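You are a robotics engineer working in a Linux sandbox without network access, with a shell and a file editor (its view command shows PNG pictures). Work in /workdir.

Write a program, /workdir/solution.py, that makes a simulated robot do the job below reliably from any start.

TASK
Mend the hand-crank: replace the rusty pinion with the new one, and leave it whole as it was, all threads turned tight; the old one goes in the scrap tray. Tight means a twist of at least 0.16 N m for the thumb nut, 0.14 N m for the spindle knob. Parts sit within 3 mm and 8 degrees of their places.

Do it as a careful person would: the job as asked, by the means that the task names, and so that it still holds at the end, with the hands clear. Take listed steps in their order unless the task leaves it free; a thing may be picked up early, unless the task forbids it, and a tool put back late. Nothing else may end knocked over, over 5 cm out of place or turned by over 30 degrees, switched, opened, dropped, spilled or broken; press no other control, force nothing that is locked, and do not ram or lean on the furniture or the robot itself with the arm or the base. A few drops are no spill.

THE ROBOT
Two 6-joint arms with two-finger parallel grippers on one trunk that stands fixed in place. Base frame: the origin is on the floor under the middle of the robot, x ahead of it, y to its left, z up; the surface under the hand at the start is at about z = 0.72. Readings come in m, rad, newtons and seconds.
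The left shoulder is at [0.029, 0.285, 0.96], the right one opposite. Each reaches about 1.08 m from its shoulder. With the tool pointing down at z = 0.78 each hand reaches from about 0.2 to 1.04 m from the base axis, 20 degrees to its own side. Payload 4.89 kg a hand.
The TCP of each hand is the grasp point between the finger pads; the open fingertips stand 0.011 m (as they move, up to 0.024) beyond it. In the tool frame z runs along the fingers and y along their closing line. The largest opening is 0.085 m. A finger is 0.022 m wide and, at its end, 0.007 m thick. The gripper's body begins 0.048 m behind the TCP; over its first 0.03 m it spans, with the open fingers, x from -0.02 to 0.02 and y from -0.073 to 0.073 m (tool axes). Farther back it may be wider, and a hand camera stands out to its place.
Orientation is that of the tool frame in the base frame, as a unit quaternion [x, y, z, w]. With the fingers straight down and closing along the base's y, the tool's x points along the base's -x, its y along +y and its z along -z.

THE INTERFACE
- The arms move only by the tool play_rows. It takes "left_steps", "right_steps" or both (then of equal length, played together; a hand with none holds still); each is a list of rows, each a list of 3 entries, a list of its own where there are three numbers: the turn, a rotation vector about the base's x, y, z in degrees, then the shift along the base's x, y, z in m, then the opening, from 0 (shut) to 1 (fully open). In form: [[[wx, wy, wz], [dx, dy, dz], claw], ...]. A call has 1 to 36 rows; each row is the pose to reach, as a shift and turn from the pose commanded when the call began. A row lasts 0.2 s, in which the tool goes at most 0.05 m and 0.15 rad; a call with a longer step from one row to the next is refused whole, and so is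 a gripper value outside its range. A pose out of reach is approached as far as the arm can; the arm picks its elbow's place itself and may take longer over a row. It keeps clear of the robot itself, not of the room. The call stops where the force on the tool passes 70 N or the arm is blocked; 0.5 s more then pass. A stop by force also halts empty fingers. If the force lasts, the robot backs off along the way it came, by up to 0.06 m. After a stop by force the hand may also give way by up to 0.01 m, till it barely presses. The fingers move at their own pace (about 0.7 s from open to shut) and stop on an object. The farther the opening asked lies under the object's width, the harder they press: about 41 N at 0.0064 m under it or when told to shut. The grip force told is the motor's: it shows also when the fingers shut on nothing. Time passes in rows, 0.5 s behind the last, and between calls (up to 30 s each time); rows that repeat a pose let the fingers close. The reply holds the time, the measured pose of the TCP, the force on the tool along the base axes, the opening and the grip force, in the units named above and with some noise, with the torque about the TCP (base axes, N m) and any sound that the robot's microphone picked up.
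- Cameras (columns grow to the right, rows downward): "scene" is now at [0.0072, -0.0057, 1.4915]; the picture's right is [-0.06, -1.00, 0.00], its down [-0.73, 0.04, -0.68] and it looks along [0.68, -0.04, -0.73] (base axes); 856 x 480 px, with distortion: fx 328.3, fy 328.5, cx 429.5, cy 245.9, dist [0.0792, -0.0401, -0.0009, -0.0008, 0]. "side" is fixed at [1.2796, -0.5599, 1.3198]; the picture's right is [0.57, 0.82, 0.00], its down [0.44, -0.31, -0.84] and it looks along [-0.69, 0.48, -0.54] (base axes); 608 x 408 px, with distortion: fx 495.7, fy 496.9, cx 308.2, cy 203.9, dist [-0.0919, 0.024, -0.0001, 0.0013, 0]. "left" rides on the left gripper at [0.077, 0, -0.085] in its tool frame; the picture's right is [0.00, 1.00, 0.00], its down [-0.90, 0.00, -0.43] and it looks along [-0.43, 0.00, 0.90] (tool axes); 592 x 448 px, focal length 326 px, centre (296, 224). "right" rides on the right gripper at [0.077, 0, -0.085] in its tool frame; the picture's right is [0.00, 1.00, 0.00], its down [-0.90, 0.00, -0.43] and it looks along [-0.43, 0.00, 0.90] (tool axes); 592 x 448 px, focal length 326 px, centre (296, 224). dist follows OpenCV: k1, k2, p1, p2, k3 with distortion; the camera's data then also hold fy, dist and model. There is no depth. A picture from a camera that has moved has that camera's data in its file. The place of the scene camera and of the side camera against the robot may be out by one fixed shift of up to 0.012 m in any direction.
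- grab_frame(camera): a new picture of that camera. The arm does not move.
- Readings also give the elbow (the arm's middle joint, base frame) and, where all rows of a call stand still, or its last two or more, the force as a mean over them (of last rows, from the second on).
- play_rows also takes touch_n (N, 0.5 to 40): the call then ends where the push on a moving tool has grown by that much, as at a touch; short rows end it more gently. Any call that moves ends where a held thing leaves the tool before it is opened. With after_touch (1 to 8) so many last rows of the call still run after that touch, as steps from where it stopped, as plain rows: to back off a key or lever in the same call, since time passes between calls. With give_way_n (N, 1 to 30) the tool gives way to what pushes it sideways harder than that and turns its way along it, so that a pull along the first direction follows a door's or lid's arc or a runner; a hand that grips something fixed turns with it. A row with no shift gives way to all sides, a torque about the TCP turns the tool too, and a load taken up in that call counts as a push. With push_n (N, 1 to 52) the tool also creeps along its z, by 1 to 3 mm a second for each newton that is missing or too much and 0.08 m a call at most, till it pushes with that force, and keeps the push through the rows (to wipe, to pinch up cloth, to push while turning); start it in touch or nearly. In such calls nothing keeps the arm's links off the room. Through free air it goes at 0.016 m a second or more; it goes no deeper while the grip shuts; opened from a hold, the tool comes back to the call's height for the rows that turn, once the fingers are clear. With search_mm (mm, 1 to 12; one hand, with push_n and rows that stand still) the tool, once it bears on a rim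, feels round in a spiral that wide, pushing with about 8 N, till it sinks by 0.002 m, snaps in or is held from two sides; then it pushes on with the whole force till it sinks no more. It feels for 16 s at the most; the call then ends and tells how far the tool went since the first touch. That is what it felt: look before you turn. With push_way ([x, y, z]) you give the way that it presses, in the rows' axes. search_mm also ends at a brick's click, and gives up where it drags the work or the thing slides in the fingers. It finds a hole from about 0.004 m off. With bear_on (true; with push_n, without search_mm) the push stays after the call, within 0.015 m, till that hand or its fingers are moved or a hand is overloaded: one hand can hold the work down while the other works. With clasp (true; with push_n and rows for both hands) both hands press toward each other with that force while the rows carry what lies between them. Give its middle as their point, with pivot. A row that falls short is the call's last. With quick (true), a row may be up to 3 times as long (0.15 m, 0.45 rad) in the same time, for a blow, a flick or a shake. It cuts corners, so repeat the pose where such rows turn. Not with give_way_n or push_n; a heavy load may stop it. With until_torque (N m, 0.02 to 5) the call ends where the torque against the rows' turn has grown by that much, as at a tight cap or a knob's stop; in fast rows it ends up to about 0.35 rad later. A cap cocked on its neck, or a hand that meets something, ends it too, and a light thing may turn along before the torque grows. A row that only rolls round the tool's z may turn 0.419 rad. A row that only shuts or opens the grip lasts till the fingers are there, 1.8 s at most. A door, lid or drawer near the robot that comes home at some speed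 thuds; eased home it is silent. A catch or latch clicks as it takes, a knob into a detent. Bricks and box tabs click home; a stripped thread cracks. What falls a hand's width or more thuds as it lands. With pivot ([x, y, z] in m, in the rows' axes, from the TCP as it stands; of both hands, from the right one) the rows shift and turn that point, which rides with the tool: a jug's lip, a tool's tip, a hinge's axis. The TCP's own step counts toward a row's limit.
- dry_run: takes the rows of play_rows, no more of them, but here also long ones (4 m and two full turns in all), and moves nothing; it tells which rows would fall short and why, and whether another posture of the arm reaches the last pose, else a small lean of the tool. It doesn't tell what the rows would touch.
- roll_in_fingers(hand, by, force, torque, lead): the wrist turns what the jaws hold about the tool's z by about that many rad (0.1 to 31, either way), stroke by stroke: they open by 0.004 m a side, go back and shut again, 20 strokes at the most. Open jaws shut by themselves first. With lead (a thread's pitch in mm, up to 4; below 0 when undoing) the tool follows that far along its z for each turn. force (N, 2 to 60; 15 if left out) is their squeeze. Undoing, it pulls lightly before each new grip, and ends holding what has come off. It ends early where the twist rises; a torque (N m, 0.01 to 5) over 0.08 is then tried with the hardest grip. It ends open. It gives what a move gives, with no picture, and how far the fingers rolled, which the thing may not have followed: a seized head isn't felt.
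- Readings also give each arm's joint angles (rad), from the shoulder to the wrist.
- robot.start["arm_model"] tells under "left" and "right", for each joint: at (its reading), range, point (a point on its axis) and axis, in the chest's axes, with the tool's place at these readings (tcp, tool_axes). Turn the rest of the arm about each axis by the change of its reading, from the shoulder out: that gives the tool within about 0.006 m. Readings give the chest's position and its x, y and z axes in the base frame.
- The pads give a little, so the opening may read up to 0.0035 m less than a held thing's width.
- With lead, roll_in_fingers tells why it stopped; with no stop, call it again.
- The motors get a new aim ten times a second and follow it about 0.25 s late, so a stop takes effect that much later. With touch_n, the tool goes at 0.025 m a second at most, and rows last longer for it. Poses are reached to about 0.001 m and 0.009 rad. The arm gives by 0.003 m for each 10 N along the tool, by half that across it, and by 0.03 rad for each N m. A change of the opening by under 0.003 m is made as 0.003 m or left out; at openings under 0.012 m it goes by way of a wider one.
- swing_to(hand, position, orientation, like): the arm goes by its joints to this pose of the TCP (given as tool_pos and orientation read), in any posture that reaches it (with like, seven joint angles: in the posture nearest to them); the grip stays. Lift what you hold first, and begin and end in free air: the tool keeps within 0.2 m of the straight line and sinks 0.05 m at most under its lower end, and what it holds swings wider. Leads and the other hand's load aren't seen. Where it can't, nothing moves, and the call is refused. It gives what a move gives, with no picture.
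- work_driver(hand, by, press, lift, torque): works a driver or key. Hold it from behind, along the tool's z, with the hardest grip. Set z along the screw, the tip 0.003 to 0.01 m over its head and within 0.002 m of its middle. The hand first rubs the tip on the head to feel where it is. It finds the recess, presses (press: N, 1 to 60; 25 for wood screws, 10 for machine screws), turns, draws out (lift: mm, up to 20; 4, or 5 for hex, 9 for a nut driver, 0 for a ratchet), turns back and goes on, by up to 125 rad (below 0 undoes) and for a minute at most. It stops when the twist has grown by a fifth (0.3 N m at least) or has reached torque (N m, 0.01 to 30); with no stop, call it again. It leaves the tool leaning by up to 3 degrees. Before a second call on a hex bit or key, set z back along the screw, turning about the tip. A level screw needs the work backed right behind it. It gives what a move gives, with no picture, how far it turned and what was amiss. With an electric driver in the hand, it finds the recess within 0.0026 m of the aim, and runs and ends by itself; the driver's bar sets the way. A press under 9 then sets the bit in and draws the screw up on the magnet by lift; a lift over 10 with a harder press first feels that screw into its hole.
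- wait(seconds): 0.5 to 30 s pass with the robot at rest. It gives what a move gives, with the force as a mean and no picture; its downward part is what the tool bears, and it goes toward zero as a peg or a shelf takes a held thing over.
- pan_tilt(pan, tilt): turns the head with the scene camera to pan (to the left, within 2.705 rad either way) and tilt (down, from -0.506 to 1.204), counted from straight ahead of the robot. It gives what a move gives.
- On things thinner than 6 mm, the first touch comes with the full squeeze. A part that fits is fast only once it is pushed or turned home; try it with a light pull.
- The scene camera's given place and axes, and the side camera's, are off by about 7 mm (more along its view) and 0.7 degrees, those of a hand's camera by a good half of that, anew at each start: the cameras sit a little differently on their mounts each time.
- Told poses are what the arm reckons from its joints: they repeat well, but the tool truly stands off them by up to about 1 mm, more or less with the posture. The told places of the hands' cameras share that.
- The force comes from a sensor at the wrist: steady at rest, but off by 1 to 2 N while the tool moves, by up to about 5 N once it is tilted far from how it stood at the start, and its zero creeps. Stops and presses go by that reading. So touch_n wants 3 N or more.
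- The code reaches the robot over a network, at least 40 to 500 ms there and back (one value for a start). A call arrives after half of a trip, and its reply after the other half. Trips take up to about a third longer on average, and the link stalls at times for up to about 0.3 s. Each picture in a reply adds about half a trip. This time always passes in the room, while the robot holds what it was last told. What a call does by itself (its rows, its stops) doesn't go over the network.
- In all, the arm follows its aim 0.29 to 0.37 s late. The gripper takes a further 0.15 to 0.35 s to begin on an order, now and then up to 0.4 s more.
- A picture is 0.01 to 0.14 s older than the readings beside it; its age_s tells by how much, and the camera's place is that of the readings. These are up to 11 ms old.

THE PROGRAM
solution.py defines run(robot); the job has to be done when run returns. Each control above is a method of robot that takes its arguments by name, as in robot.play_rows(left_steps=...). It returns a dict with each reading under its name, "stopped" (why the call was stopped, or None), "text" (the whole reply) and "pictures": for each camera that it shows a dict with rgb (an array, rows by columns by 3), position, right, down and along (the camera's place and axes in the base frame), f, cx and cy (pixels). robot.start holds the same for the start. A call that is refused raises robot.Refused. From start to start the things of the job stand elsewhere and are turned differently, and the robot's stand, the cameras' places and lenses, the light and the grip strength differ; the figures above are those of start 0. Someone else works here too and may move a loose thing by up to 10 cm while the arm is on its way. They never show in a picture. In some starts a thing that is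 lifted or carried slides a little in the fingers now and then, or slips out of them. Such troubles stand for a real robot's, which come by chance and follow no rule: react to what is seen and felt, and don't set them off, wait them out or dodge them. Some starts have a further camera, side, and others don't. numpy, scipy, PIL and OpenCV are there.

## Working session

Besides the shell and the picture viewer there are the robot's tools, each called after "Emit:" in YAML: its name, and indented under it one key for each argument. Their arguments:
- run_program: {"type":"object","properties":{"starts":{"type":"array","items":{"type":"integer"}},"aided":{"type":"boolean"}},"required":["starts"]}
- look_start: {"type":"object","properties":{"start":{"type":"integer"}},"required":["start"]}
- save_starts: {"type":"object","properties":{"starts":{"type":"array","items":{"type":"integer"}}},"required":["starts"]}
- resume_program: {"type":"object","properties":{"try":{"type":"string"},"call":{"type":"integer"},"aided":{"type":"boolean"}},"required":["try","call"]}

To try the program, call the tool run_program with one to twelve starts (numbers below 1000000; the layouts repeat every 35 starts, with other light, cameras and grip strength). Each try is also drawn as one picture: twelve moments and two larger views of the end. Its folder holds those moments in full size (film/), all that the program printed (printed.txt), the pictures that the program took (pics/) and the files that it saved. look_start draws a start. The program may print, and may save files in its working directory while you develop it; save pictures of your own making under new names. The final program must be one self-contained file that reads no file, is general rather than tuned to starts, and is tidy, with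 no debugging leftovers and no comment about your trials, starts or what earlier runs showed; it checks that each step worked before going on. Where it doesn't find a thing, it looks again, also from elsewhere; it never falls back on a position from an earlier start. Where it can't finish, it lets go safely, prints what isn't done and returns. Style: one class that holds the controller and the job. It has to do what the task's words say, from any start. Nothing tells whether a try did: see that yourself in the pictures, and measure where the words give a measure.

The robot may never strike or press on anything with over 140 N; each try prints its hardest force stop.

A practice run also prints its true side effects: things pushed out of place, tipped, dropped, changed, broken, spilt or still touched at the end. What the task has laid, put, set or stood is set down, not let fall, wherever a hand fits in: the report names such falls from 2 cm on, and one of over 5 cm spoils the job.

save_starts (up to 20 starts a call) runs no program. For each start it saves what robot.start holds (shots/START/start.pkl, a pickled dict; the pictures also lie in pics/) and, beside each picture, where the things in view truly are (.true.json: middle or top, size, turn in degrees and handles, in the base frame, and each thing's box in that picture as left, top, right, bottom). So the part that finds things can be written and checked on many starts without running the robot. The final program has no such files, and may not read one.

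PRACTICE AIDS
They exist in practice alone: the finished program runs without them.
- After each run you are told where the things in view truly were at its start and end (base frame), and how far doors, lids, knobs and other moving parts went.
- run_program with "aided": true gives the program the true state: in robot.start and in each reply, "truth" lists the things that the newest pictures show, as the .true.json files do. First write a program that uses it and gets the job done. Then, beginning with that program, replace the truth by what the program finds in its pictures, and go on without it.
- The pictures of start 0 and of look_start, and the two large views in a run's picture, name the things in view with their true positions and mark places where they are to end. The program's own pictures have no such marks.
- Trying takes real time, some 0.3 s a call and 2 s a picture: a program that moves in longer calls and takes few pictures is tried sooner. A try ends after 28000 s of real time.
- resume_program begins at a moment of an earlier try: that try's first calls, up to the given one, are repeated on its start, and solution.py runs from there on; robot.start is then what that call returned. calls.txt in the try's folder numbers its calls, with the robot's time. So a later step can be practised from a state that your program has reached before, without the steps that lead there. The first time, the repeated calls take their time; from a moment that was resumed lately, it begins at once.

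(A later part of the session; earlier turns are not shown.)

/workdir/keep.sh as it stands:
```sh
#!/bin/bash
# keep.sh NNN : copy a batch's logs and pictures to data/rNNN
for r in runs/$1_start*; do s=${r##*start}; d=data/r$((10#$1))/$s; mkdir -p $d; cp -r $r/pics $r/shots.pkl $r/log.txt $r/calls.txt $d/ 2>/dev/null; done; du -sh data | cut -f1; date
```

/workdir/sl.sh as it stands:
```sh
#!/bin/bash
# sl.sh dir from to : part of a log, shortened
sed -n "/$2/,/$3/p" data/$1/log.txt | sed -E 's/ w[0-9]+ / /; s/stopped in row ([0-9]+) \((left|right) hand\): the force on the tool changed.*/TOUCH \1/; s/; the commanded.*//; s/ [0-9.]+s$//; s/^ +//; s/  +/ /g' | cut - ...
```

Emit:
run_program:
  starts: [2,4,5,7,8,9,10,13,14,16,19,23]
  aided: true

```text
start 2: the program ran to its end; ended at 2568 s after 782 calls; force stops 0; side effects: none; picture: runs/021_start2/film.png
truly, at the start (base frame, m): crank back plate middle [0.824, 0.029, 0.769], turned 0.0 degrees; large gear middle [0.811, 0.029, 0.772], turned 0.0 degrees; new pinion middle [0.669, -0.071, 0.738], turned 157.0 degrees; gear cover middle [0.824, 0.029, 0.758], turned 0.0 degrees; crank arm middle [0.811, 0.06, 0.807], turned 0.0 degrees; thumb nut middle [0.753, 0.029, 0.778], turned 0.0 degrees; thumb nut middle [0.895, 0.029, 0.778], turned 0.0 degrees; spindle knob middle [0.811, 0.029, 0.809], turned 0.0 degrees; scrap tray top [1.022, 0.026, 0.731], turned -64.0 degrees; teal pile middle [0.393, 0.036, 0.77], turned -4.0 degrees; folded baby t-shirt middle [0.396, 0.043, 0.75], turned -4.0 degrees; folded baby t-shirt middle [0.394, 0.039, 0.73], turned -5.0 degrees; crank leaflet middle [0.943, 0.266, 0.853], turned -3.0 degrees; green felt board middle [0.859, -0.021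, 0.73], turned -4.0 degrees
truly, at the end (base frame, m): crank back plate middle [0.807, 0.036, 0.769], turned 0.0 degrees; large gear middle [0.794, 0.036, 0.772], turned 0.0 degrees; new pinion middle [0.669, -0.071, 0.738], turned 157.0 degrees; gear cover middle [0.795, 0.036, 0.8], turned 2.0 degrees; crank arm middle [0.79, -0.085, 0.749], turned -135.0 degrees; thumb nut middle [0.715, -0.084, 0.733], turned -5.0 degrees; thumb nut middle [0.852, -0.07, 0.733], turned -104.0 degrees; spindle knob middle [0.854, 0.069, 0.746], turned 71.0 degrees; rusty pinion middle [0.842, 0.036, 0.754], turned 14.0 degrees; scrap tray top [1.022, 0.027, 0.731], turned -64.0 degrees; teal pile middle [0.393, 0.036, 0.77], turned -4.0 degrees; folded baby t-shirt middle [0.396, 0.043, 0.75], turned -4.0 degrees; folded baby t-shirt middle [0.394, 0.039, 0.73], turned -5.0 degrees
cpu 506 wall 23:57:49+4309 ['probe x=18.4 y=-0.6', 'in20', 't1078 _trial: the cover has slipped out of the fingers', 'in20', 'in20', 'knob FAIL4', 'nut ok0', 'arm ok2', 'cover FAIL4']

start 4: the program ran to its end; ended at 2220 s after 982 calls; force stops 0; side effects: none; picture: runs/021_start4/film.png
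truly, at the start (base frame, m): crank back plate middle [0.826, -0.031, 0.769], turned -99.0 degrees; large gear middle [0.828, -0.018, 0.772], turned -99.0 degrees; new pinion middle [0.769, 0.217, 0.738], turned -30.0 degrees; gear cover middle [0.826, -0.031, 0.758], turned -99.0 degrees; crank arm middle [0.858, -0.023, 0.807], turned -99.0 degrees; thumb nut middle [0.838, 0.039, 0.778], turned -99.0 degrees; thumb nut middle [0.814, -0.101, 0.778], turned -99.0 degrees; spindle knob middle [0.828, -0.018, 0.809], turned -99.0 degrees; scrap tray top [0.805, -0.205, 0.731], turned -96.0 degrees; scrap tray middle [0.805, -0.205, 0.738], turned -96.0 degrees
truly, at the end (base frame, m): crank back plate middle [0.826, -0.031, 0.769], turned -99.0 degrees; large gear middle [0.828, -0.018, 0.772], turned -99.0 degrees; new pinion middle [0.769, 0.217, 0.738], turned -30.0 degrees; gear cover middle [0.826, -0.031, 0.758], turned -99.0 degrees; crank arm middle [0.858, -0.023, 0.807], turned -99.0 degrees; thumb nut middle [0.838, 0.039, 0.778], turned -99.0 degrees; thumb nut middle [0.814, -0.101, 0.778], turned -99.0 degrees; spindle knob middle [0.828, -0.018, 0.809], turned -99.0 degrees; scrap tray top [0.805, -0.205, 0.731], turned -96.0 degrees; scrap tray middle [0.805, -0.205, 0.738], turned -96.0 degrees; yellow baby t-shirt middle [0.853, -0.486, 0.756], its own corners (two of the hem, then the upper outer ends) [[0.817, -0.502, 0.731], [0.809, -0.437, 0.726], [0.819, -0.422, 0.725], [0.912, -0.543, 0.725]], the middle of its top edge [0.846, -0.449, 0.758], 21% lying open
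cpu 306 wall 23:57:49+2317 ['t268 prepare: the new pinion is nowhere to be seen', 't472 prepare: the new pinion is nowhere to be seen', 't686 prepare: the new pinion is nowhere to be seen', 't894 prepare: the new pinion is nowhere to be seen', 't1143 prepare: the new pinion is nowhere to be seen', 't1358 prepare: the new pinion is nowhere to be seen', 't1582 prepare: the new pinion is nowhere to be seen', 't1788 prepare: the new pinion is nowhere to be seen', 't1999 prepare: the new pinion is nowhere to be seen', 't2212 prepare: the new pinion is nowhere to be seen']

start 5: the program ran to its end; ended at 3821 s after 1389 calls; force stops 0; side effects: none; picture: runs/021_start5/film.png
truly, at the start (base frame, m): crank back plate middle [0.831, 0.118, 0.769], turned -4.0 degrees; large gear middle [0.819, 0.119, 0.772], turned -4.0 degrees; new pinion middle [0.611, 0.046, 0.738], turned -173.0 degrees; gear cover middle [0.831, 0.118, 0.758], turned -4.0 degrees; crank arm middle [0.821, 0.149, 0.807], turned -4.0 degrees; thumb nut middle [0.761, 0.123, 0.778], turned -4.0 degrees; thumb nut middle [0.902, 0.113, 0.778], turned -4.0 degrees; spindle knob middle [0.819, 0.119, 0.809], turned -4.0 degrees; scrap tray top [1.011, 0.05, 0.731], turned 6.0 degrees; crank leaflet middle [0.713, 0.376, 0.853], turned 6.0 degrees; teal pile middle [0.337, 0.065, 0.77], turned 6.0 degrees; folded baby t-shirt middle [0.338, 0.072, 0.75], turned 6.0 degrees; folded baby t-shirt middle [0.337, 0.068, 0.73], turned 5.0 degrees; green felt board middle [0.805, 0.087, 0.73], turned 6.0 degrees
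truly, at the end (base frame, m): crank back plate middle [0.831, 0.118, 0.769], turned -4.0 degrees; large gear middle [0.818, 0.118, 0.772], turned -4.0 degrees; new pinion middle [0.752, 0.05, 0.739], turned 37.0 degrees; gear cover middle [0.63, 0.131, 0.741], turned -145.0 degrees; crank arm middle [0.763, -0.006, 0.749], turned 85.0 degrees; thumb nut middle [0.856, 0.013, 0.733], turned 71.0 degrees; thumb nut middle [0.716, 0.046, 0.733], turned 178.0 degrees; spindle knob middle [0.671, 0.03, 0.734], turned -122.0 degrees; rusty pinion middle [0.646, -0.022, 0.738], turned -70.0 degrees; scrap tray top [1.011, 0.049, 0.731], turned 6.0 degrees; green felt board middle [0.805, 0.087, 0.73], turned 6.0 degrees; teal pile middle [0.337, 0.065, 0.77], turned 6.0 degrees; folded baby t-shirt middle [0.338, 0.072, 0.75], turned 6.0 degrees; folded baby t-shirt middle [0.337, 0.068, 0.73], turned 5.0 degrees; scrap tray middle [1.011, 0.049, 0.738], turned 6.0 degrees; crank leaflet middle [0.713, 0.376, 0.853], turned 6.0 degrees
cpu 1076 wall 23:58:49+6620 ['probe x=18.6 y=-0.3', 'in14', 'in17', 'in17', 'knob ok0', 'nut ok0', 'arm ok2', 'cover ok0', 'pinion FAIL4', 'pinion ok0']

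start 7: the program ran to its end; ended at 2973 s after 1129 calls; force stops 0; side effects: none; picture: runs/021_start7/film.png
truly, at the start (base frame, m): crank back plate middle [0.733, -0.099, 0.769], turned 19.0 degrees; large gear middle [0.72, -0.103, 0.772], turned 19.0 degrees; new pinion middle [0.591, -0.238, 0.738], turned -136.0 degrees; gear cover middle [0.733, -0.099, 0.758], turned 19.0 degrees; crank arm middle [0.711, -0.074, 0.807], turned 19.0 degrees; thumb nut middle [0.666, -0.122, 0.778], turned 19.0 degrees; thumb nut middle [0.8, -0.076, 0.778], turned 19.0 degrees; spindle knob middle [0.72, -0.103, 0.809], turned 19.0 degrees; scrap tray top [0.975, -0.199, 0.731], turned -1.0 degrees; crank leaflet middle [0.768, 0.151, 0.853], turned -4.0 degrees; green felt board middle [0.776, -0.136, 0.73], turned -1.0 degrees
truly, at the end (base frame, m): crank back plate middle [0.733, -0.099, 0.769], turned 19.0 degrees; large gear middle [0.721, -0.103, 0.772], turned 19.0 degrees; new pinion middle [0.628, -0.218, 0.738], turned -75.0 degrees; gear cover middle [0.547, -0.095, 0.741], turned 59.0 degrees; crank arm middle [0.798, -0.201, 0.749], turned -91.0 degrees; thumb nut middle [0.697, -0.219, 0.733], turned -61.0 degrees; thumb nut middle [0.888, -0.133, 0.733], turned -24.0 degrees; spindle knob middle [0.88, -0.063, 0.734], turned -56.0 degrees; rusty pinion middle [0.673, -0.171, 0.748], turned -5.0 degrees; scrap tray top [0.975, -0.199, 0.731], turned -1.0 degrees; teal pile middle [0.308, -0.089, 0.77], turned -1.0 degrees; folded baby t-shirt middle [0.31, -0.082, 0.75], turned -1.0 degrees; folded baby t-shirt middle [0.308, -0.086, 0.73], turned -2.0 degrees; green felt board middle [0.776, -0.136, 0.73], turned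 -1.0 degrees
cpu 445 wall 23:58:44+4672 ['probe x=17.5 y=0.1', 'in16', 'in16', 'in19', 'knob ok0', 'nut ok0', 'arm ok0', 'cover ok0', 'pinion ok0', 'pinion FAIL4']

start 8: the program ran to its end; ended at 3264 s after 1171 calls; force stops 0; side effects: none; picture: runs/021_start8/film.png
truly, at the start (base frame, m): crank back plate middle [0.761, -0.064, 0.769], turned -1.0 degrees; large gear middle [0.748, -0.063, 0.772], turned -1.0 degrees; new pinion middle [0.656, -0.156, 0.738], turned -179.0 degrees; gear cover middle [0.761, -0.064, 0.758], turned -1.0 degrees; crank arm middle [0.748, -0.033, 0.807], turned -1.0 degrees; thumb nut middle [0.69, -0.063, 0.778], turned -1.0 degrees; thumb nut middle [0.832, -0.065, 0.778], turned -1.0 degrees; spindle knob middle [0.748, -0.063, 0.809], turned -1.0 degrees; scrap tray top [0.983, -0.125, 0.731], turned -2.0 degrees; crank leaflet middle [0.899, 0.239, 0.853], turned -6.0 degrees; teal pile middle [0.319, -0.014, 0.77], turned -2.0 degrees; folded baby t-shirt middle [0.321, -0.007, 0.75], turned -1.0 degrees; green felt board middle [0.785, -0.056, 0.73], turned -2.0 degrees; folded baby t-shirt middle [0.319, -0.012, 0.73], turned -2.0 degrees
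truly, at the end (base frame, m): crank back plate middle [0.761, -0.064, 0.769], turned 0.0 degrees; large gear middle [0.748, -0.064, 0.772], turned 5.0 degrees; new pinion middle [0.656, -0.156, 0.738], turned -179.0 degrees; gear cover middle [0.746, 0.051, 0.751], turned -35.0 degrees; crank arm middle [0.543, -0.13, 0.749], turned -101.0 degrees; thumb nut middle [0.732, 0.046, 0.735], turned 95.0 degrees; thumb nut middle [0.881, -0.142, 0.733], turned 110.0 degrees; spindle knob middle [0.817, 0.102, 0.727], turned 45.0 degrees; rusty pinion middle [0.796, -0.064, 0.754], turned -1.0 degrees; scrap tray top [0.983, -0.125, 0.731], turned -2.0 degrees; green felt board middle [0.785, -0.056, 0.73], turned -2.0 degrees; scrap tray middle [0.983, -0.125, 0.738], turned -2.0 degrees
cpu 727 wall 23:58:48+6070 ['t819 take_off: the front nut has slipped out of the fingers', 't1005 take_off: the front nut is nowhere to be seen', 't1192 take_off: the front nut is nowhere to be seen', 't1360 take_off: the front nut has been stood up', 'probe x=18.7 y=0.2', 'in17', 'in25', 'in16', 'knob FAIL4', 'nut ok0', 'arm FAIL4', 'cover FAIL4']

start 9: the program ran to its end; ended at 2297 s after 802 calls; force stops 0; side effects: none; picture: runs/021_start9/film.png
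truly, at the start (base frame, m): crank back plate middle [0.805, -0.072, 0.769], turned -26.0 degrees; large gear middle [0.794, -0.066, 0.772], turned -26.0 degrees; new pinion middle [0.639, -0.077, 0.738], turned -140.0 degrees; gear cover middle [0.805, -0.072, 0.758], turned -26.0 degrees; crank arm middle [0.807, -0.039, 0.807], turned -26.0 degrees; thumb nut middle [0.741, -0.041, 0.778], turned -26.0 degrees; thumb nut middle [0.87, -0.103, 0.778], turned -26.0 degrees; spindle knob middle [0.794, -0.066, 0.809], turned -26.0 degrees; scrap tray top [0.985, -0.114, 0.731], turned -2.0 degrees; crank leaflet middle [0.858, 0.239, 0.853], turned -6.0 degrees; green felt board middle [0.787, -0.046, 0.73], turned -2.0 degrees; teal pile middle [0.32, -0.006, 0.77], turned -2.0 degrees; folded baby t-shirt middle [0.322, 0.001, 0.75], turned -2.0 degrees
truly, at the end (base frame, m): crank back plate middle [0.806, -0.072, 0.769], turned -26.0 degrees; large gear middle [0.794, -0.066, 0.772], turned -25.0 degrees; new pinion middle [0.653, -0.073, 0.738], turned 178.0 degrees; gear cover middle [0.618, 0.014, 0.741], turned 28.0 degrees; crank arm middle [0.526, -0.111, 0.749], turned -123.0 degrees; thumb nut middle [0.828, 0.04, 0.733], turned -122.0 degrees; thumb nut middle [0.62, -0.132, 0.733], turned 104.0 degrees; spindle knob middle [0.691, -0.135, 0.734], turned 93.0 degrees; rusty pinion middle [0.508, 0.034, 0.738], turned -48.0 degrees; scrap tray top [0.985, -0.114, 0.731], turned -2.0 degrees; teal pile middle [0.32, -0.006, 0.77], turned -2.0 degrees; folded baby t-shirt middle [0.322, 0.001, 0.75], turned -2.0 degrees; folded baby t-shirt middle [0.32, -0.003, 0.73], turned -3.0 degrees; green felt board middle [0.787, -0.046, 0.73], turned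 -2.0 degrees; crank leaflet middle [0.858, 0.239, 0.853], turned -6.0 degrees
cpu 259 wall 23:58:49+3699 ['probe x=18.3 y=0.3', 'in17', 'in20', 'in17', 'knob ok0', 'nut ok0', 'arm FAIL4', 'cover ok0', 'pinion ok0', 'pinion ok0']

start 10: the program ran to its end; ended at 4790 s after 1906 calls; force stops 0; side effects: hc worn was dropped, not set down; picture: runs/021_start10/film.png
truly, at the start (base frame, m): crank back plate middle [0.852, 0.181, 0.769], turned -23.0 degrees; large gear middle [0.84, 0.186, 0.772], turned -23.0 degrees; new pinion middle [0.699, 0.068, 0.738], turned 146.0 degrees; gear cover middle [0.852, 0.181, 0.758], turned -23.0 degrees; crank arm middle [0.852, 0.214, 0.807], turned -23.0 degrees; thumb nut middle [0.786, 0.209, 0.778], turned -23.0 degrees; thumb nut middle [0.917, 0.154, 0.778], turned -23.0 degrees; spindle knob middle [0.84, 0.186, 0.809], turned -23.0 degrees; scrap tray top [1.062, 0.109, 0.731], turned 5.0 degrees; crank leaflet middle [0.78, 0.423, 0.853], turned 9.0 degrees; teal pile middle [0.387, 0.124, 0.77], turned 6.0 degrees; folded baby t-shirt middle [0.389, 0.131, 0.75], turned 6.0 degrees; folded baby t-shirt middle [0.387, 0.126, 0.73], turned 5.0 degrees
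truly, at the end (base frame, m): crank back plate middle [0.852, 0.181, 0.769], turned -23.0 degrees; large gear middle [0.839, 0.186, 0.772], turned -23.0 degrees; new pinion middle [0.814, 0.034, 0.739], turned -121.0 degrees; gear cover middle [0.599, 0.164, 0.741], turned -115.0 degrees; crank arm middle [0.718, 0.082, 0.749], turned -29.0 degrees; thumb nut middle [0.866, 0.057, 0.733], turned -89.0 degrees; thumb nut middle [0.605, 0.055, 0.733], turned 87.0 degrees; spindle knob middle [0.699, 0.098, 0.74], turned -77.0 degrees; rusty pinion middle [0.905, 0.124, 0.749], turned 2.0 degrees; scrap tray top [1.062, 0.109, 0.731], turned 5.0 degrees; green felt board middle [0.858, 0.151, 0.73], turned 5.0 degrees; crank leaflet middle [0.78, 0.423, 0.853], turned 9.0 degrees
cpu 884 wall 23:58:17+7143 ['probe x=19.0 y=0.1', 'in24', 'in22', 'in16', 'knob FAIL4', 'nut ok0', 'arm ok1', 'cover ok0', 'pinion FAIL4', 'pinion FAIL4']

start 13: the program ran to its end; ended at 5223 s after 1714 calls; force stops 0; side effects: hc worn was dropped, not set down; picture: runs/021_start13/film.png
truly, at the start (base frame, m): crank back plate middle [0.708, 0.056, 0.769], turned -79.0 degrees; large gear middle [0.706, 0.069, 0.772], turned -79.0 degrees; new pinion middle [0.609, 0.214, 0.738], turned 13.0 degrees; gear cover middle [0.708, 0.056, 0.758], turned -79.0 degrees; crank arm middle [0.736, 0.075, 0.807], turned -79.0 degrees; thumb nut middle [0.695, 0.126, 0.778], turned -79.0 degrees; thumb nut middle [0.722, -0.013, 0.778], turned -79.0 degrees; spindle knob middle [0.706, 0.069, 0.809], turned -79.0 degrees; scrap tray top [0.696, -0.184, 0.731], turned -85.0 degrees; scrap tray middle [0.696, -0.184, 0.738], turned -85.0 degrees; teal pile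 middle [0.722, 0.489, 0.77], turned -85.0 degrees; folded baby t-shirt middle [0.729, 0.488, 0.75], turned -85.0 degrees; folded baby t-shirt middle [0.725, 0.489, 0.73], turned -86.0 degrees; green felt board middle [0.739, 0.02, 0.73], turned -85.0 degrees
truly, at the end (base frame, m): crank back plate middle [0.708, 0.057, 0.769], turned -78.0 degrees; large gear middle [0.705, 0.069, 0.772], turned -78.0 degrees; new pinion middle [0.633, 0.253, 0.738], turned 65.0 degrees; gear cover middle [0.811, -0.114, 0.741], turned -56.0 degrees; crank arm middle [0.775, -0.019, 0.745], turned 139.0 degrees; thumb nut middle [0.822, 0.049, 0.733], turned -145.0 degrees; thumb nut middle [0.686, -0.096, 0.733], turned 104.0 degrees; spindle knob middle [0.786, -0.067, 0.763], turned 93.0 degrees; rusty pinion middle [0.74, -0.094, 0.738], turned -151.0 degrees; scrap tray top [0.696, -0.186, 0.731], turned -85.0 degrees; scrap tray middle [0.696, -0.186, 0.738], turned -85.0 degrees; yellow baby t-shirt middle [0.809, -0.451, 0.756], its own corners (two of the hem, then the upper outer ends) [[0.777, -0.473, 0.731], [0.756, -0.411, 0.726], [0.763, -0.394, 0.725], [0.878, -0.495, 0.725]], the middle of its top edge [0.794, -0.416, 0.758], 21% lying open; pink washing basket middle [0.803, -0.446, 0.75], turned -85.0 degrees; green felt board middle [0.739, 0.021, 0.73], turned -85.0 degrees; teal pile middle [0.722, 0.489, 0.77], turned -85.0 degrees
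cpu 1680 wall 23:58:16+9268 ['probe x=18.2 y=-0.2', 'in14', 'in17', 'in14', 'knob FAIL4', 'nut ok0', 'arm FAIL4', 'cover ok0', 'pinion ok0', 'pinion FAIL4']

start 14: the program ran to its end; ended at 3718 s after 1474 calls; force stops 0; side effects: none; picture: runs/021_start14/film.png
truly, at the start (base frame, m): crank back plate middle [0.738, -0.191, 0.769], turned 30.0 degrees; large gear middle [0.727, -0.198, 0.772], turned 30.0 degrees; new pinion middle [0.594, -0.239, 0.738], turned -6.0 degrees; gear cover middle [0.738, -0.191, 0.758], turned 30.0 degrees; crank arm middle [0.711, -0.172, 0.807], turned 30.0 degrees; thumb nut middle [0.676, -0.227, 0.778], turned 30.0 degrees; thumb nut middle [0.799, -0.156, 0.778], turned 30.0 degrees; spindle knob middle [0.727, -0.198, 0.809], turned 30.0 degrees; scrap tray top [0.923, -0.203, 0.731], turned 101.0 degrees; crank leaflet middle [0.795, 0.092, 0.853], turned -2.0 degrees; teal pile middle [0.332, -0.12, 0.77], turned -7.0 degrees
truly, at the end (base frame, m): crank back plate middle [0.738, -0.192, 0.769], turned 30.0 degrees; large gear middle [0.727, -0.198, 0.772], turned 30.0 degrees; new pinion middle [0.57, -0.15, 0.739], turned 50.0 degrees; gear cover middle [0.739, -0.192, 0.758], turned 30.0 degrees; crank arm middle [0.7, -0.118, 0.77], turned 23.0 degrees; thumb nut middle [0.661, -0.11, 0.733], turned -67.0 degrees; thumb nut middle [0.542, -0.268, 0.733], turned 90.0 degrees; spindle knob middle [0.627, -0.285, 0.734], turned -152.0 degrees; scrap tray top [0.923, -0.203, 0.731], turned 101.0 degrees; green felt board middle [0.798, -0.21, 0.73], turned -6.0 degrees; scrap tray middle [0.923, -0.203, 0.738], turned 101.0 degrees
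cpu 584 wall 23:57:50+6734 ['probe x=18.2 y=0.1', 'in24', 't994 _trial: the cover does not go home', 'in57', 'in16', 't1166 _drop: the knob is not where it was', 't1253 _drop: the knob has been stood up', 'knob ok1', 'nut ok0', 'arm FAIL4', 'no drop cover', 'pinion FAIL4', 'no drop rusty pinion']

start 16: the program ran to its end; ended at 3149 s after 1087 calls; force stops 0; side effects: none; picture: runs/021_start16/film.png
truly, at the start (base frame, m): crank back plate middle [0.817, 0.105, 0.769], turned -76.0 degrees; large gear middle [0.814, 0.118, 0.772], turned -76.0 degrees; new pinion middle [0.7, 0.132, 0.738], turned -165.0 degrees; gear cover middle [0.817, 0.105, 0.758], turned -76.0 degrees; crank arm middle [0.843, 0.125, 0.807], turned -76.0 degrees; thumb nut middle [0.8, 0.174, 0.778], turned -76.0 degrees; thumb nut middle [0.834, 0.036, 0.778], turned -76.0 degrees; spindle knob middle [0.814, 0.118, 0.809], turned -76.0 degrees; scrap tray top [0.748, -0.144, 0.731], turned -85.0 degrees; scrap tray middle [0.748, -0.144, 0.738], turned -85.0 degrees; teal pile middle [0.766, 0.53, 0.77], turned -84.0 degrees; folded baby t-shirt middle [0.773, 0.528, 0.75], turned -84.0 degrees; folded baby t-shirt middle [0.769, 0.53, 0.73], turned -85.0 degrees
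truly, at the end (base frame, m): crank back plate middle [0.815, 0.109, 0.769], turned -76.0 degrees; large gear middle [0.812, 0.122, 0.772], turned -73.0 degrees; new pinion middle [0.7, 0.133, 0.738], turned -165.0 degrees; gear cover middle [0.8, 0.194, 0.762], turned -45.0 degrees; crank arm middle [0.676, 0.3, 0.749], turned -172.0 degrees; thumb nut middle [0.688, 0.213, 0.733], turned -174.0 degrees; thumb nut middle [0.848, -0.005, 0.733], turned -99.0 degrees; spindle knob middle [0.833, -0.035, 0.734], turned 125.0 degrees; rusty pinion middle [0.824, 0.076, 0.754], turned -69.0 degrees; scrap tray top [0.748, -0.142, 0.731], turned -84.0 degrees; teal pile middle [0.766, 0.53, 0.77], turned -84.0 degrees; folded baby t-shirt middle [0.773, 0.528, 0.75], turned -84.0 degrees; folded baby t-shirt middle [0.769, 0.53, 0.73], turned -85.0 degrees
cpu 419 wall 23:57:50+6489 ['probe x=18.8 y=0.8', 'in18', 'in120', 'in105', 'knob ok0', 'nut FAIL4', 'arm FAIL4', 'cover FAIL4']

start 19: the program ran to its end; ended at 4502 s after 1268 calls; force stops 0; side effects: none; picture: runs/021_start19/film.png
truly, at the start (base frame, m): crank back plate middle [0.826, 0.07, 0.769], turned -97.0 degrees; large gear middle [0.828, 0.083, 0.772], turned -97.0 degrees; new pinion middle [0.705, 0.117, 0.738], turned 130.0 degrees; gear cover middle [0.826, 0.07, 0.758], turned -97.0 degrees; crank arm middle [0.858, 0.08, 0.807], turned -97.0 degrees; thumb nut middle [0.835, 0.141, 0.778], turned -97.0 degrees; thumb nut middle [0.818, 0.0, 0.778], turned -97.0 degrees; spindle knob middle [0.828, 0.083, 0.809], turned -97.0 degrees; scrap tray top [0.806, -0.137, 0.731], turned -100.0 degrees; teal pile middle [0.793, 0.497, 0.77], turned -90.0 degrees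; folded baby t-shirt middle [0.8, 0.495, 0.75], turned -90.0 degrees; folded baby t-shirt middle [0.796, 0.497, 0.73], turned -91.0 degrees
truly, at the end (base frame, m): crank back plate middle [0.825, 0.071, 0.769], turned -96.0 degrees; large gear middle [0.826, 0.084, 0.772], turned -96.0 degrees; new pinion middle [0.704, 0.117, 0.738], turned 130.0 degrees; gear cover middle [0.831, 0.178, 0.759], turned -87.0 degrees; crank arm middle [0.826, 0.137, 0.772], turned 86.0 degrees; thumb nut middle [0.729, -0.057, 0.733], turned -178.0 degrees; thumb nut middle [0.836, 0.125, 0.798], turned -163.0 degrees; spindle knob middle [0.729, 0.183, 0.734], turned 161.0 degrees; rusty pinion middle [0.822, 0.036, 0.754], turned -81.0 degrees; scrap tray top [0.806, -0.137, 0.731], turned -100.0 degrees; green felt board middle [0.768, 0.029, 0.73], turned -90.0 degrees; scrap tray middle [0.806, -0.137, 0.738], turned -100.0 degrees; crank leaflet middle [1.045, -0.032, 0.853], turned -90.0 degrees
cpu 1617 wall 23:58:16+8588 ['probe x=18.5 y=-0.4', 'in14', 'in25', 'in37', 'knob ok0', 'nut FAIL4', 'arm FAIL4', 'cover FAIL4']

start 23: the program ran to its end; ended at 487 s after 169 calls; force stops 0; side effects: none; picture: runs/021_start23/film.png
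truly, at the start (base frame, m): crank back plate middle [0.819, 0.018, 0.769], turned 5.0 degrees; large gear middle [0.806, 0.017, 0.772], turned 5.0 degrees; new pinion middle [0.673, -0.207, 0.737], turned 121.0 degrees; gear cover middle [0.819, 0.018, 0.758], turned 5.0 degrees; crank arm middle [0.803, 0.047, 0.807], turned 5.0 degrees; thumb nut middle [0.748, 0.012, 0.778], turned 5.0 degrees; thumb nut middle [0.889, 0.025, 0.778], turned 5.0 degrees; spindle knob middle [0.806, 0.017, 0.809], turned 5.0 degrees; scrap tray top [1.012, 0.016, 0.731], turned -18.0 degrees; crank leaflet middle [0.894, 0.236, 0.853], turned 1.0 degrees; teal pile middle [0.402, -0.044, 0.77], turned 2.0 degrees; folded baby t-shirt middle [0.404, -0.037, 0.75], turned 3.0 degrees; folded baby t-shirt middle [0.402, -0.041, 0.73], turned 2.0 degrees
truly, at the end (base frame, m): crank back plate middle [0.806, 0.025, 0.769], turned 5.0 degrees; large gear middle [0.793, 0.024, 0.772], turned 5.0 degrees; new pinion middle [0.673, -0.208, 0.736], turned 121.0 degrees; gear cover middle [0.806, 0.025, 0.758], turned 5.0 degrees; crank arm middle [0.79, 0.055, 0.805], turned 5.0 degrees; thumb nut middle [0.735, 0.019, 0.778], turned 5.0 degrees; thumb nut middle [0.876, 0.031, 0.778], turned 5.0 degrees; spindle knob middle [0.714, -0.148, 0.734], turned -43.0 degrees; scrap tray top [1.012, 0.017, 0.731], turned -18.0 degrees; teal pile middle [0.402, -0.044, 0.77], turned 2.0 degrees; folded baby t-shirt middle [0.404, -0.037, 0.75], turned 3.0 degrees
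cpu 37 wall 23:58:18+816 ['t388 take_off: the hand has no room or reach there', 't398 take_off: the hand has no room or reach there', 't408 take_off: the hand has no room or reach there', 't418 take_off: the hand has no room or reach there', 't428 take_off: the hand has no room or reach there', 't438 take_off: the hand has no room or reach there', 't449 take_off: the hand has no room or reach there', 't459 take_off: the hand has no room or reach there', 't469 take_off: the hand has no room or reach there', 't479 take_off: the hand has no room or reach there']
```

```bash
cd /workdir && df -h . | tail -1; ./keep.sh 021
./sl.sh r21/2 "STEP _probe" "TROUBLE" 140 | grep -v "travel<over\|find_large\|PIC" | sed -n '7,70p'; ./sl.sh r21/8 "STEP take_off front" "TROUBLE" 200 | tail -7
```

```text
/dev/vda        252G  4.3G   77G   6% /
1.5G
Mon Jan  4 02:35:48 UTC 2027
t956 feel<reach_for (824.9 35.4 766.0 y-0.5 t0.0) F[0.9, -0.7, 0.3] g85.0/0 
t959 settle<reach_for (824.9 35.4 766.1 y-0.5 t0.0) F[0.6, -0.2, 0.3] g85.0/0 
t963 reach_for<reach_on_crank (818.7 35.7 766.1 y-0.5 t0.0) F[0.6, 0.0, 0.1] g85.0/0 
t968 _probe<wrapped (812.6 35.2 766.2 y-0.5 t0.0) F[0.5, 0.3, -0.1] g85.0/0 
t970 _probe<wrapped (821.9 35.7 765.4 y-0.5 t0.1) F[-0.2, 0.4, 0.3] g85.0/0 
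t971 set_gap<release (822.0 35.6 765.8 y-0.5 t0.0) F[0.0, 0.1, 0.3] g85.0/0 
t974 release<_probe (822.2 35.7 810.8 y-0.5 t0.0) F[0.3, -0.1, -0.1] g85.0/0 
t975 set_gap<release (822.2 35.7 810.8 y-0.5 t0.0) F[0.1, 0.2, -0.1] g85.0/0 
STEP _trial
locate spot (807.1 36.0 727.1 y-0.5 t0.0) q=0.77 d 
t986 travel<reach_on_crank (819.2 36.1 853.1 y-0.5 t0.2) F[0.9, 0.8, 0.2] g85.0/0 
locate follow_crank (806.8 35.7 727.1 y-0.5 t0.0) q=0.84 d (-0.3 -0.3 0.0 y-0.0 t0.0)
t990 set_gap<reach_for (818.9 35.8 853.5 y-0.5 t0.2) F[0.4, 0.5, 0.6] g85.0/0 
t993 reach_for<reach_on_crank (824.2 35.7 795.9 y-0.5 t0.2) F[0.1, -0.1, 0.5] g85.0/0 
t996 feel<reach_for (824.1 35.9 765.6 y-0.5 t0.2) F[0.2, 0.0, 0.7] g85.0/0 
t999 settle<reach_for (824.1 35.9 765.8 y-0.5 t0.2) F[0.4, 0.2, 0.6] g85.0/0 
t1002 reach_for<reach_on_crank (818.1 35.6 766.2 y-0.5 t0.2) F[0.5, 0.3, 0.0] g85.0/0 
t1005 set_gap<hold (818.1 35.6 766.3 y-0.5 t0.2) F[0.8, 0.1, 0.0] g80.7/32 
t1006 take_from_crank<take (818.0 35.9 767.9 y-0.5 t0.2) F[0.5, 0.0, -1.3] g80.7/32 
t1010 take_from_crank<take (817.4 35.4 815.1 y-0.5 t0.2) F[0.6, 0.2, -1.3] g80.7/31 
locate measure_hold (793.4 35.7 791.9 y-0.3 t0.2) q=0.83 d (0.2 0.1 -0.0 y0.1 t0.0)
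ERR [ 0.75 0.77 -0.37]
t1014 travel<_trial (817.6 35.7 845.6 y-0.5 t0.2) F[0.6, 0.1, -1.9] g80.7/31 
t1015 travel<_trial (818.1 34.8 846.9 y-0.5 t0.2) F[0.2, 0.1, -1.9] g80.7/31 
t1017 travel<_trial (817.0 34.6 818.3 y-0.5 t0.2) F[0.0, -0.2, -1.0] g80.7/32 
t1020 feel<work_home (816.6 34.7 787.7 y-0.5 t0.2) F[0.1, 0.3, -1.2] g80.7/31 
t1023 settle<work_home (817.7 34.6 787.5 y-0.5 t0.2) F[0.2, -0.1, -1.2] g80.7/32 
t1026 feel<work_home (818.0 35.2 781.0 y-0.5 t0.2) F[0.5, 0.8, -1.3] g80.7/31 TOUCH 9
t1027 feel<work_home (818.0 35.3 785.1 y-0.5 t0.2) F[0.4, 0.1, -1.4] g80.7/31 
t1032 feel<work_home (817.9 34.9 766.3 y-0.6 t0.3) F[2.6, 1.3, 2.4] g80.7/32 
t1035 set_gap<release (817.9 34.9 766.3 y-0.6 t0.3) F[0.3, 0.4, 0.2] g85.0/0 
t1036 release<_trial (822.7 35.0 763.9 y-0.6 t0.3) F[0.2, 0.1, 0.3] g85.0/0 
t1039 release<_trial (823.1 35.0 809.2 y-0.6 t0.3) F[-0.1, 0.0, 0.0] g85.0/0 
t1040 set_gap<release (823.0 35.0 808.9 y-0.6 t0.3) F[0.0, 0.1, 0.0] g85.0/0 
locate follow_crank (806.5 35.4 727.1 y-0.2 t0.0) q=0.77 d (-0.3 -0.3 0.0 y0.3 t0.0)
locate follow_mounted cover (793.4 35.4 743.4 y-0.5 t0.3) q=0.86 d (-0.3 -0.5 0.3 y0.3 t0.3)
STEP _trial
locate spot (807.2 35.6 727.1 y-0.6 t0.0) q=0.78 d 
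t1054 travel<reach_on_crank (818.6 35.5 853.8 y-0.5 t0.5) F[0.0, 0.2, 0.5] g85.0/0 
locate follow_crank (807.0 35.8 727.1 y-0.5 t0.0) q=0.84 d (-0.1 0.2 0.0 y0.0 t0.0)
t1058 set_gap<reach_for (818.5 35.4 853.9 y-0.3 t0.5) F[-0.1, 0.3, 0.5] g85.0/0 
t1060 reach_for<reach_on_crank (823.8 35.6 796.8 y-0.3 t0.5) F[0.4, 0.3, 0.0] g85.0/0 
t1064 feel<reach_for (823.9 34.5 767.1 y-0.3 t0.5) F[0.6, 0.2, 0.6] g85.0/0 
t1067 settle<reach_for (823.9 35.7 766.2 y-0.3 t0.5) F[0.4, 0.2, 0.8] g85.0/0 
t1070 reach_for<reach_on_crank (818.5 34.8 766.2 y-0.3 t0.6) F[0.3, -0.3, 0.0] g85.0/0 
t1073 set_gap<hold (817.6 34.9 766.4 y-0.5 t0.6) F[0.4, 0.0, 0.3] g81.1/32 
t1074 take_from_crank<take (817.4 35.8 767.1 y-0.3 t0.6) F[0.1, -0.7, -1.1] g80.7/32 
t1078 take_from_crank<take (818.8 35.6 815.9 y-0.5 t0.6) F[0.3, 0.2, 0.1] g70.6/1 stopped in row 13 (left hand): the held thing left the too
TROUBLE the cover has slipped out of the fingers
t2711 travel<set_down (573.3 -149.4 837.2 y75.0 t40.0) F[0.7, 0.8, -3.0] g19.2/40 
t2712 travel<set_down (573.1 -149.2 788.0 y74.8 t39.8) F[0.4, 0.7, -2.7] g19.2/39 
t2716 feel<set_down (573.9 -149.6 771.6 y74.8 t39.8) F[0.7, 0.9, -2.0] g19.2/39 TOUCH 18
t2718 set_gap<release (573.9 -149.6 771.6 y74.8 t39.8) F[0.5, 0.6, -1.9] g30.7/0 
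t2720 release<set_down (566.4 -178.6 806.7 y74.8 t39.8) F[0.4, 0.4, -2.4] g30.7/0 
t2721 set_gap<release (566.5 -178.6 806.7 y74.8 t39.8) F[0.3, 0.6, -2.3] g85.1/0 
TROUBLE the crank arm has been stood up
```

```bash
cd /workdir && grep -n -B7 -A4 "TROUBLE.*slipped" data/r21/8/log.txt | cut -c1-220 | head -14; grep -h -A8 "TROUBLE.*slipped" data/r21/2/log.txt | grep "LOST\|heard" | cut -c1-200; grep -c "left the tool" data/r21/*/log.txt | tr '\n' ' '; grep -h "left the tool" data/r21/*/log.txt | cut -c1-330; for s in 14 16; do echo == $s; grep "feel<work_home\|ERR\|TROUBLE.*home" data/r21/$s/log.txt | sed -E 's/ w[0-9]+ feel<work_home//; s/stopped in row.*/T/' | awk 'NR%2==1 || /ERR/' | cut -c1-90 | head -32; done
```

```text
149-  t808 w1782 roll<unscrew (831.6 -64.8 809.4 y169.3 t0.6) F[0.1, 0.2, -1.3] g24.1/40 fingers rolled: -9.425 / strokes: 4 / stopped: it has come off its thread and is still held
150-  t809 w1783 set_gap<hold (831.5 -64.8 809.3 y169.3 t0.6) F[0.1, 0.1, -1.1] g24.1/38 
151-  t810 w1785 rise<take_from_crank (831.6 -64.8 821.9 y169.3 t0.6) F[0.4, 0.0, -0.8] g24.1/38 
152-  t811 w1786 travel<set_down (831.4 -64.9 849.8 y169.3 t0.6) F[0.3, -0.2, -1.2] g24.1/39 
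153-  t816 w1793 travel<set_down (670.6 -101.2 849.6 y14.5 t0.2) F[0.4, -0.1, -0.7] g24.1/39 
154-  t818 w1795 travel<set_down (622.4 -113.6 850.6 y-32.2 t0.4) F[0.6, 0.3, -0.8] g24.1/39 
155-  t819 w1798 travel<set_down (622.7 -113.5 811.2 y-32.0 t0.1) F[0.4, 0.2, -0.3] g0.0/32 heard: thud / stopped in row 4 (right hand): the held thing left the tool; the commanded pose is now the measured one
156:TROUBLE the front nut has slipped out of the fingers
157-  t820 w1799 rise<let_go (622.7 -113.3 820.7 y-32.0 t0.1) F[0.2, -0.1, -1.0] g0.0/31 
158-  t822 w1801 set_gap<release (622.7 -113.3 820.7 y-32.0 t0.1) F[0.2, -0.1, -0.5] g11.8/0 
159-  t824 w1802 release<let_go (622.7 -113.2 866.1 y-32.0 t0.2) F[0.0, 0.0, -0.8] g11.8/0 
160-  t826 w1804 set_gap<release (622.7 -113.1 866.2 y-32.0 t0.2) F[0.1, -0.1, -0.9] g85.1/0 
   PIC 37 overview LOST cover [0.807, 0.036, 0.758] tilt0
data/r21/10/log.txt:0 data/r21/13/log.txt:0 data/r21/14/log.txt:0 data/r21/16/log.txt:0 data/r21/19/log.txt:0 data/r21/2/log.txt:1 data/r21/23/log.txt:0 data/r21/4/log.txt:0 data/r21/5/log.txt:0 data/r21/7/log.txt:0 data/r21/8/log.txt:1 data/r21/9/log.txt:0   t1078 w2100 take_from_crank<take (818.8 35.6 815.9 y-0.5 t0.6) F[0.3, 0.2, 0.1] g70.6/1 stopped in row 13 (left hand): the held thing left the tool; the commanded pose is now the measured one
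  t819 w1798 travel<set_down (622.7 -113.5 811.2 y-32.0 t0.1) F[0.4, 0.2, -0.3] g0.0/32 heard: thud / stopped in row 4 (right hand): the held thing left the tool; the commanded pose is now the measured one
== 14
  ERR [ 0.32 -0.96  0.2 ]
  t891 (746.4 -185.6 782.4 y29.5 t0.3) F[1.5, 0.6, 1.5] g80.6/32 T
  t894 (746.6 -185.3 782.3 y29.5 t0.3) F[0.6, 0.8, 1.8] g80.6/32 T
  t902 (747.5 -185.3 773.3 y29.5 t0.3) F[3.8, 0.7, -2.5] g80.6/32 
  ERR [-0.68  0.83  0.11]
  t950 (749.7 -185.8 782.4 y29.5 t0.4) F[0.1, 0.5, 0.6] g80.2/33 T
  t953 (749.8 -185.4 781.2 y29.5 t0.4) F[1.1, 0.7, 1.2] g79.4/32 T
  t956 (749.8 -185.4 781.4 y29.5 t0.4) F[0.1, 1.1, 0.2] g79.4/32 T
  t962 (749.6 -186.4 783.9 y29.5 t0.5) F[0.7, 1.0, -1.1] g79.4/32 
  t965 (750.0 -186.1 783.4 y29.5 t0.5) F[0.5, 1.5, -1.8] g79.4/32 
  t972 (750.8 -185.0 781.5 y29.5 t0.4) F[-1.0, 0.0, 0.4] g79.4/32 T
  t974 (750.9 -184.7 781.5 y29.5 t0.4) F[0.3, 1.2, -0.2] g79.4/31 T
  t980 (749.7 -184.8 783.5 y29.5 t0.5) F[0.7, 0.1, -1.8] g79.4/31 
  t984 (750.2 -184.6 781.6 y29.7 t0.4) F[-0.7, 0.9, -2.2] g79.4/31 
  t990 (749.6 -185.2 781.2 y29.7 t0.4) F[0.4, 1.3, -1.5] g79.0/31 T
  t993 (749.5 -185.5 781.0 y29.7 t0.6) F[1.1, 4.0, -0.9] g79.0/30 T
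  ERR [-0.23 -0.79  0.09]
  t1052 (749.5 -184.4 783.9 y29.5 t0.3) F[0.8, 0.5, -1.2] g80.9/32 T
  t1056 (749.9 -184.5 782.8 y29.5 t0.3) F[0.6, 1.1, 1.1] g80.9/32 T
  t1058 (749.4 -184.3 782.7 y29.5 t0.2) F[0.9, 0.8, 0.9] g80.9/32 T
  t1064 (748.3 -185.4 785.1 y29.5 t0.3) F[0.3, 1.2, -0.4] g80.9/32 
  t1072 (749.9 -184.5 782.6 y29.5 t0.3) F[0.8, 1.3, 0.3] g80.6/31 T
  t1074 (750.1 -184.5 782.7 y29.5 t0.2) F[0.3, 1.2, 1.7] g80.6/31 T
  t1080 (748.2 -184.7 785.7 y29.5 t0.3) F[0.8, 1.0, -1.0] g80.6/31 
  t1088 (748.4 -185.3 782.4 y29.5 t0.3) F[0.6, 1.4, 0.3] g80.6/32 T
  t1093 (747.3 -185.5 767.0 y29.5 t0.3) F[0.7, 1.2, 1.4] g80.6/31 T
  t1096 (748.6 -185.4 766.9 y29.5 t0.1) F[-0.8, 0.2, 5.5] g80.6/30 
  ERR [-0.65 -0.65 -0.16]
  t1138 (748.1 -184.9 787.0 y29.9 t0.3) F[1.1, 1.3, -0.8] g80.6/32 
  t1143 (747.3 -184.6 784.5 y29.9 t0.3) F[0.2, 1.0, -1.7] g80.6/33 
== 16
  ERR [-0.41 -0.18 -0.38]
  t934 (819.9 94.0 781.1 y-75.5 t0.3) F[-0.6, 0.3, -1.5] g80.4/37 T
  t940 (819.8 93.7 766.2 y-75.5 t0.2) F[-1.9, 0.3, 2.7] g80.4/36 
  ERR [-0.44 -0.64 -0.49]
  t989 (819.5 93.9 787.8 y-76.0 t0.2) F[-0.6, 0.1, -1.7] g80.7/37 
  t996 (820.4 93.9 784.3 y-76.0 t0.1) F[-1.3, 0.1, -2.7] g80.7/37 
  t1003 (819.9 93.4 781.2 y-76.0 t0.2) F[0.0, -0.2, -2.1] g80.7/36 T
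  t1007 (820.0 93.7 780.9 y-76.0 t0.2) F[-1.1, -1.1, -1.5] g80.7/36 T
  t1014 (820.5 92.7 784.8 y-76.0 t0.2) F[0.2, -0.2, -2.0] g80.4/36 
  t1021 (820.7 93.3 781.8 y-76.0 t0.0) F[-1.3, -0.3, -0.7] g80.4/35 T
  t1024 (820.8 93.8 781.5 y-76.0 t0.0) F[-1.4, -0.2, 0.3] g80.4/36 T
  t1031 (820.4 94.8 784.1 y-76.0 t0.2) F[-1.1, 0.1, -1.7] g80.4/35 
  t1035 (820.0 93.7 778.2 y-76.1 t0.3) F[-2.9, -3.0, -4.0] g80.4/35 
  t1039 (820.0 93.2 775.0 y-76.1 t0.3) F[-1.9, -5.8, -3.4] g80.4/35 
  t1046 (819.9 93.3 774.2 y-76.2 t0.3) F[0.9, -3.4, -1.9] g80.4/34 T
  t1050 (819.9 93.4 773.7 y-76.2 t0.3) F[0.7, -3.9, -2.8] g80.4/35 T
  t1056 (820.2 93.8 775.9 y-75.6 t0.3) F[1.2, -7.1, -5.6] g80.4/34 
  t1064 (819.7 93.6 775.8 y-76.2 t0.2) F[0.0, -3.6, -3.0] g80.1/34 T
  t1068 (819.6 93.6 772.2 y-76.6 t0.3) F[0.6, -1.2, -0.6] g80.1/34 T
  t1071 (819.8 93.5 772.3 y-76.7 t0.2) F[-1.0, -0.8, 1.2] g80.1/34 T
  t1078 (820.9 93.3 774.7 y-76.0 t0.2) F[-3.1, -0.4, -3.9] g80.1/34 
  t1086 (820.8 93.5 773.6 y-76.0 t0.2) F[-3.7, -3.2, -2.8] g80.1/33 T
  t1089 (820.7 93.5 773.3 y-76.0 t0.3) F[-4.3, -2.9, -2.2] g80.1/34 T
  t1095 (820.3 93.9 776.1 y-76.1 t0.2) F[0.3, -3.5, -3.4] g80.1/34 
  t1099 (819.8 93.7 772.2 y-76.4 t0.5) F[4.4, -4.5, -6.3] g80.1/34 
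  ERR [0.76 0.64 0.4 ]
  t1156 (818.5 95.4 782.6 y-76.8 t0.4) F[-0.1, 0.0, -1.0] g80.7/36 T
  t1159 (817.5 95.5 783.5 y-76.8 t0.5) F[-0.9, -0.1, 1.3] g80.7/37 T
  t1168 (819.1 94.8 774.4 y-76.9 t0.3) F[3.3, -1.0, -3.3] g80.7/35 
  t1175 (818.8 95.1 773.8 y-76.9 t0.4) F[4.0, -0.6, -3.1] g80.7/35 T
  t1179 (818.8 95.0 773.6 y-76.8 t0.5) F[3.8, -0.7, -2.0] g80.7/35 T
  t1186 (818.7 95.3 776.3 y-76.9 t0.6) F[6.0, -3.9, -4.0] g80.7/35 
```

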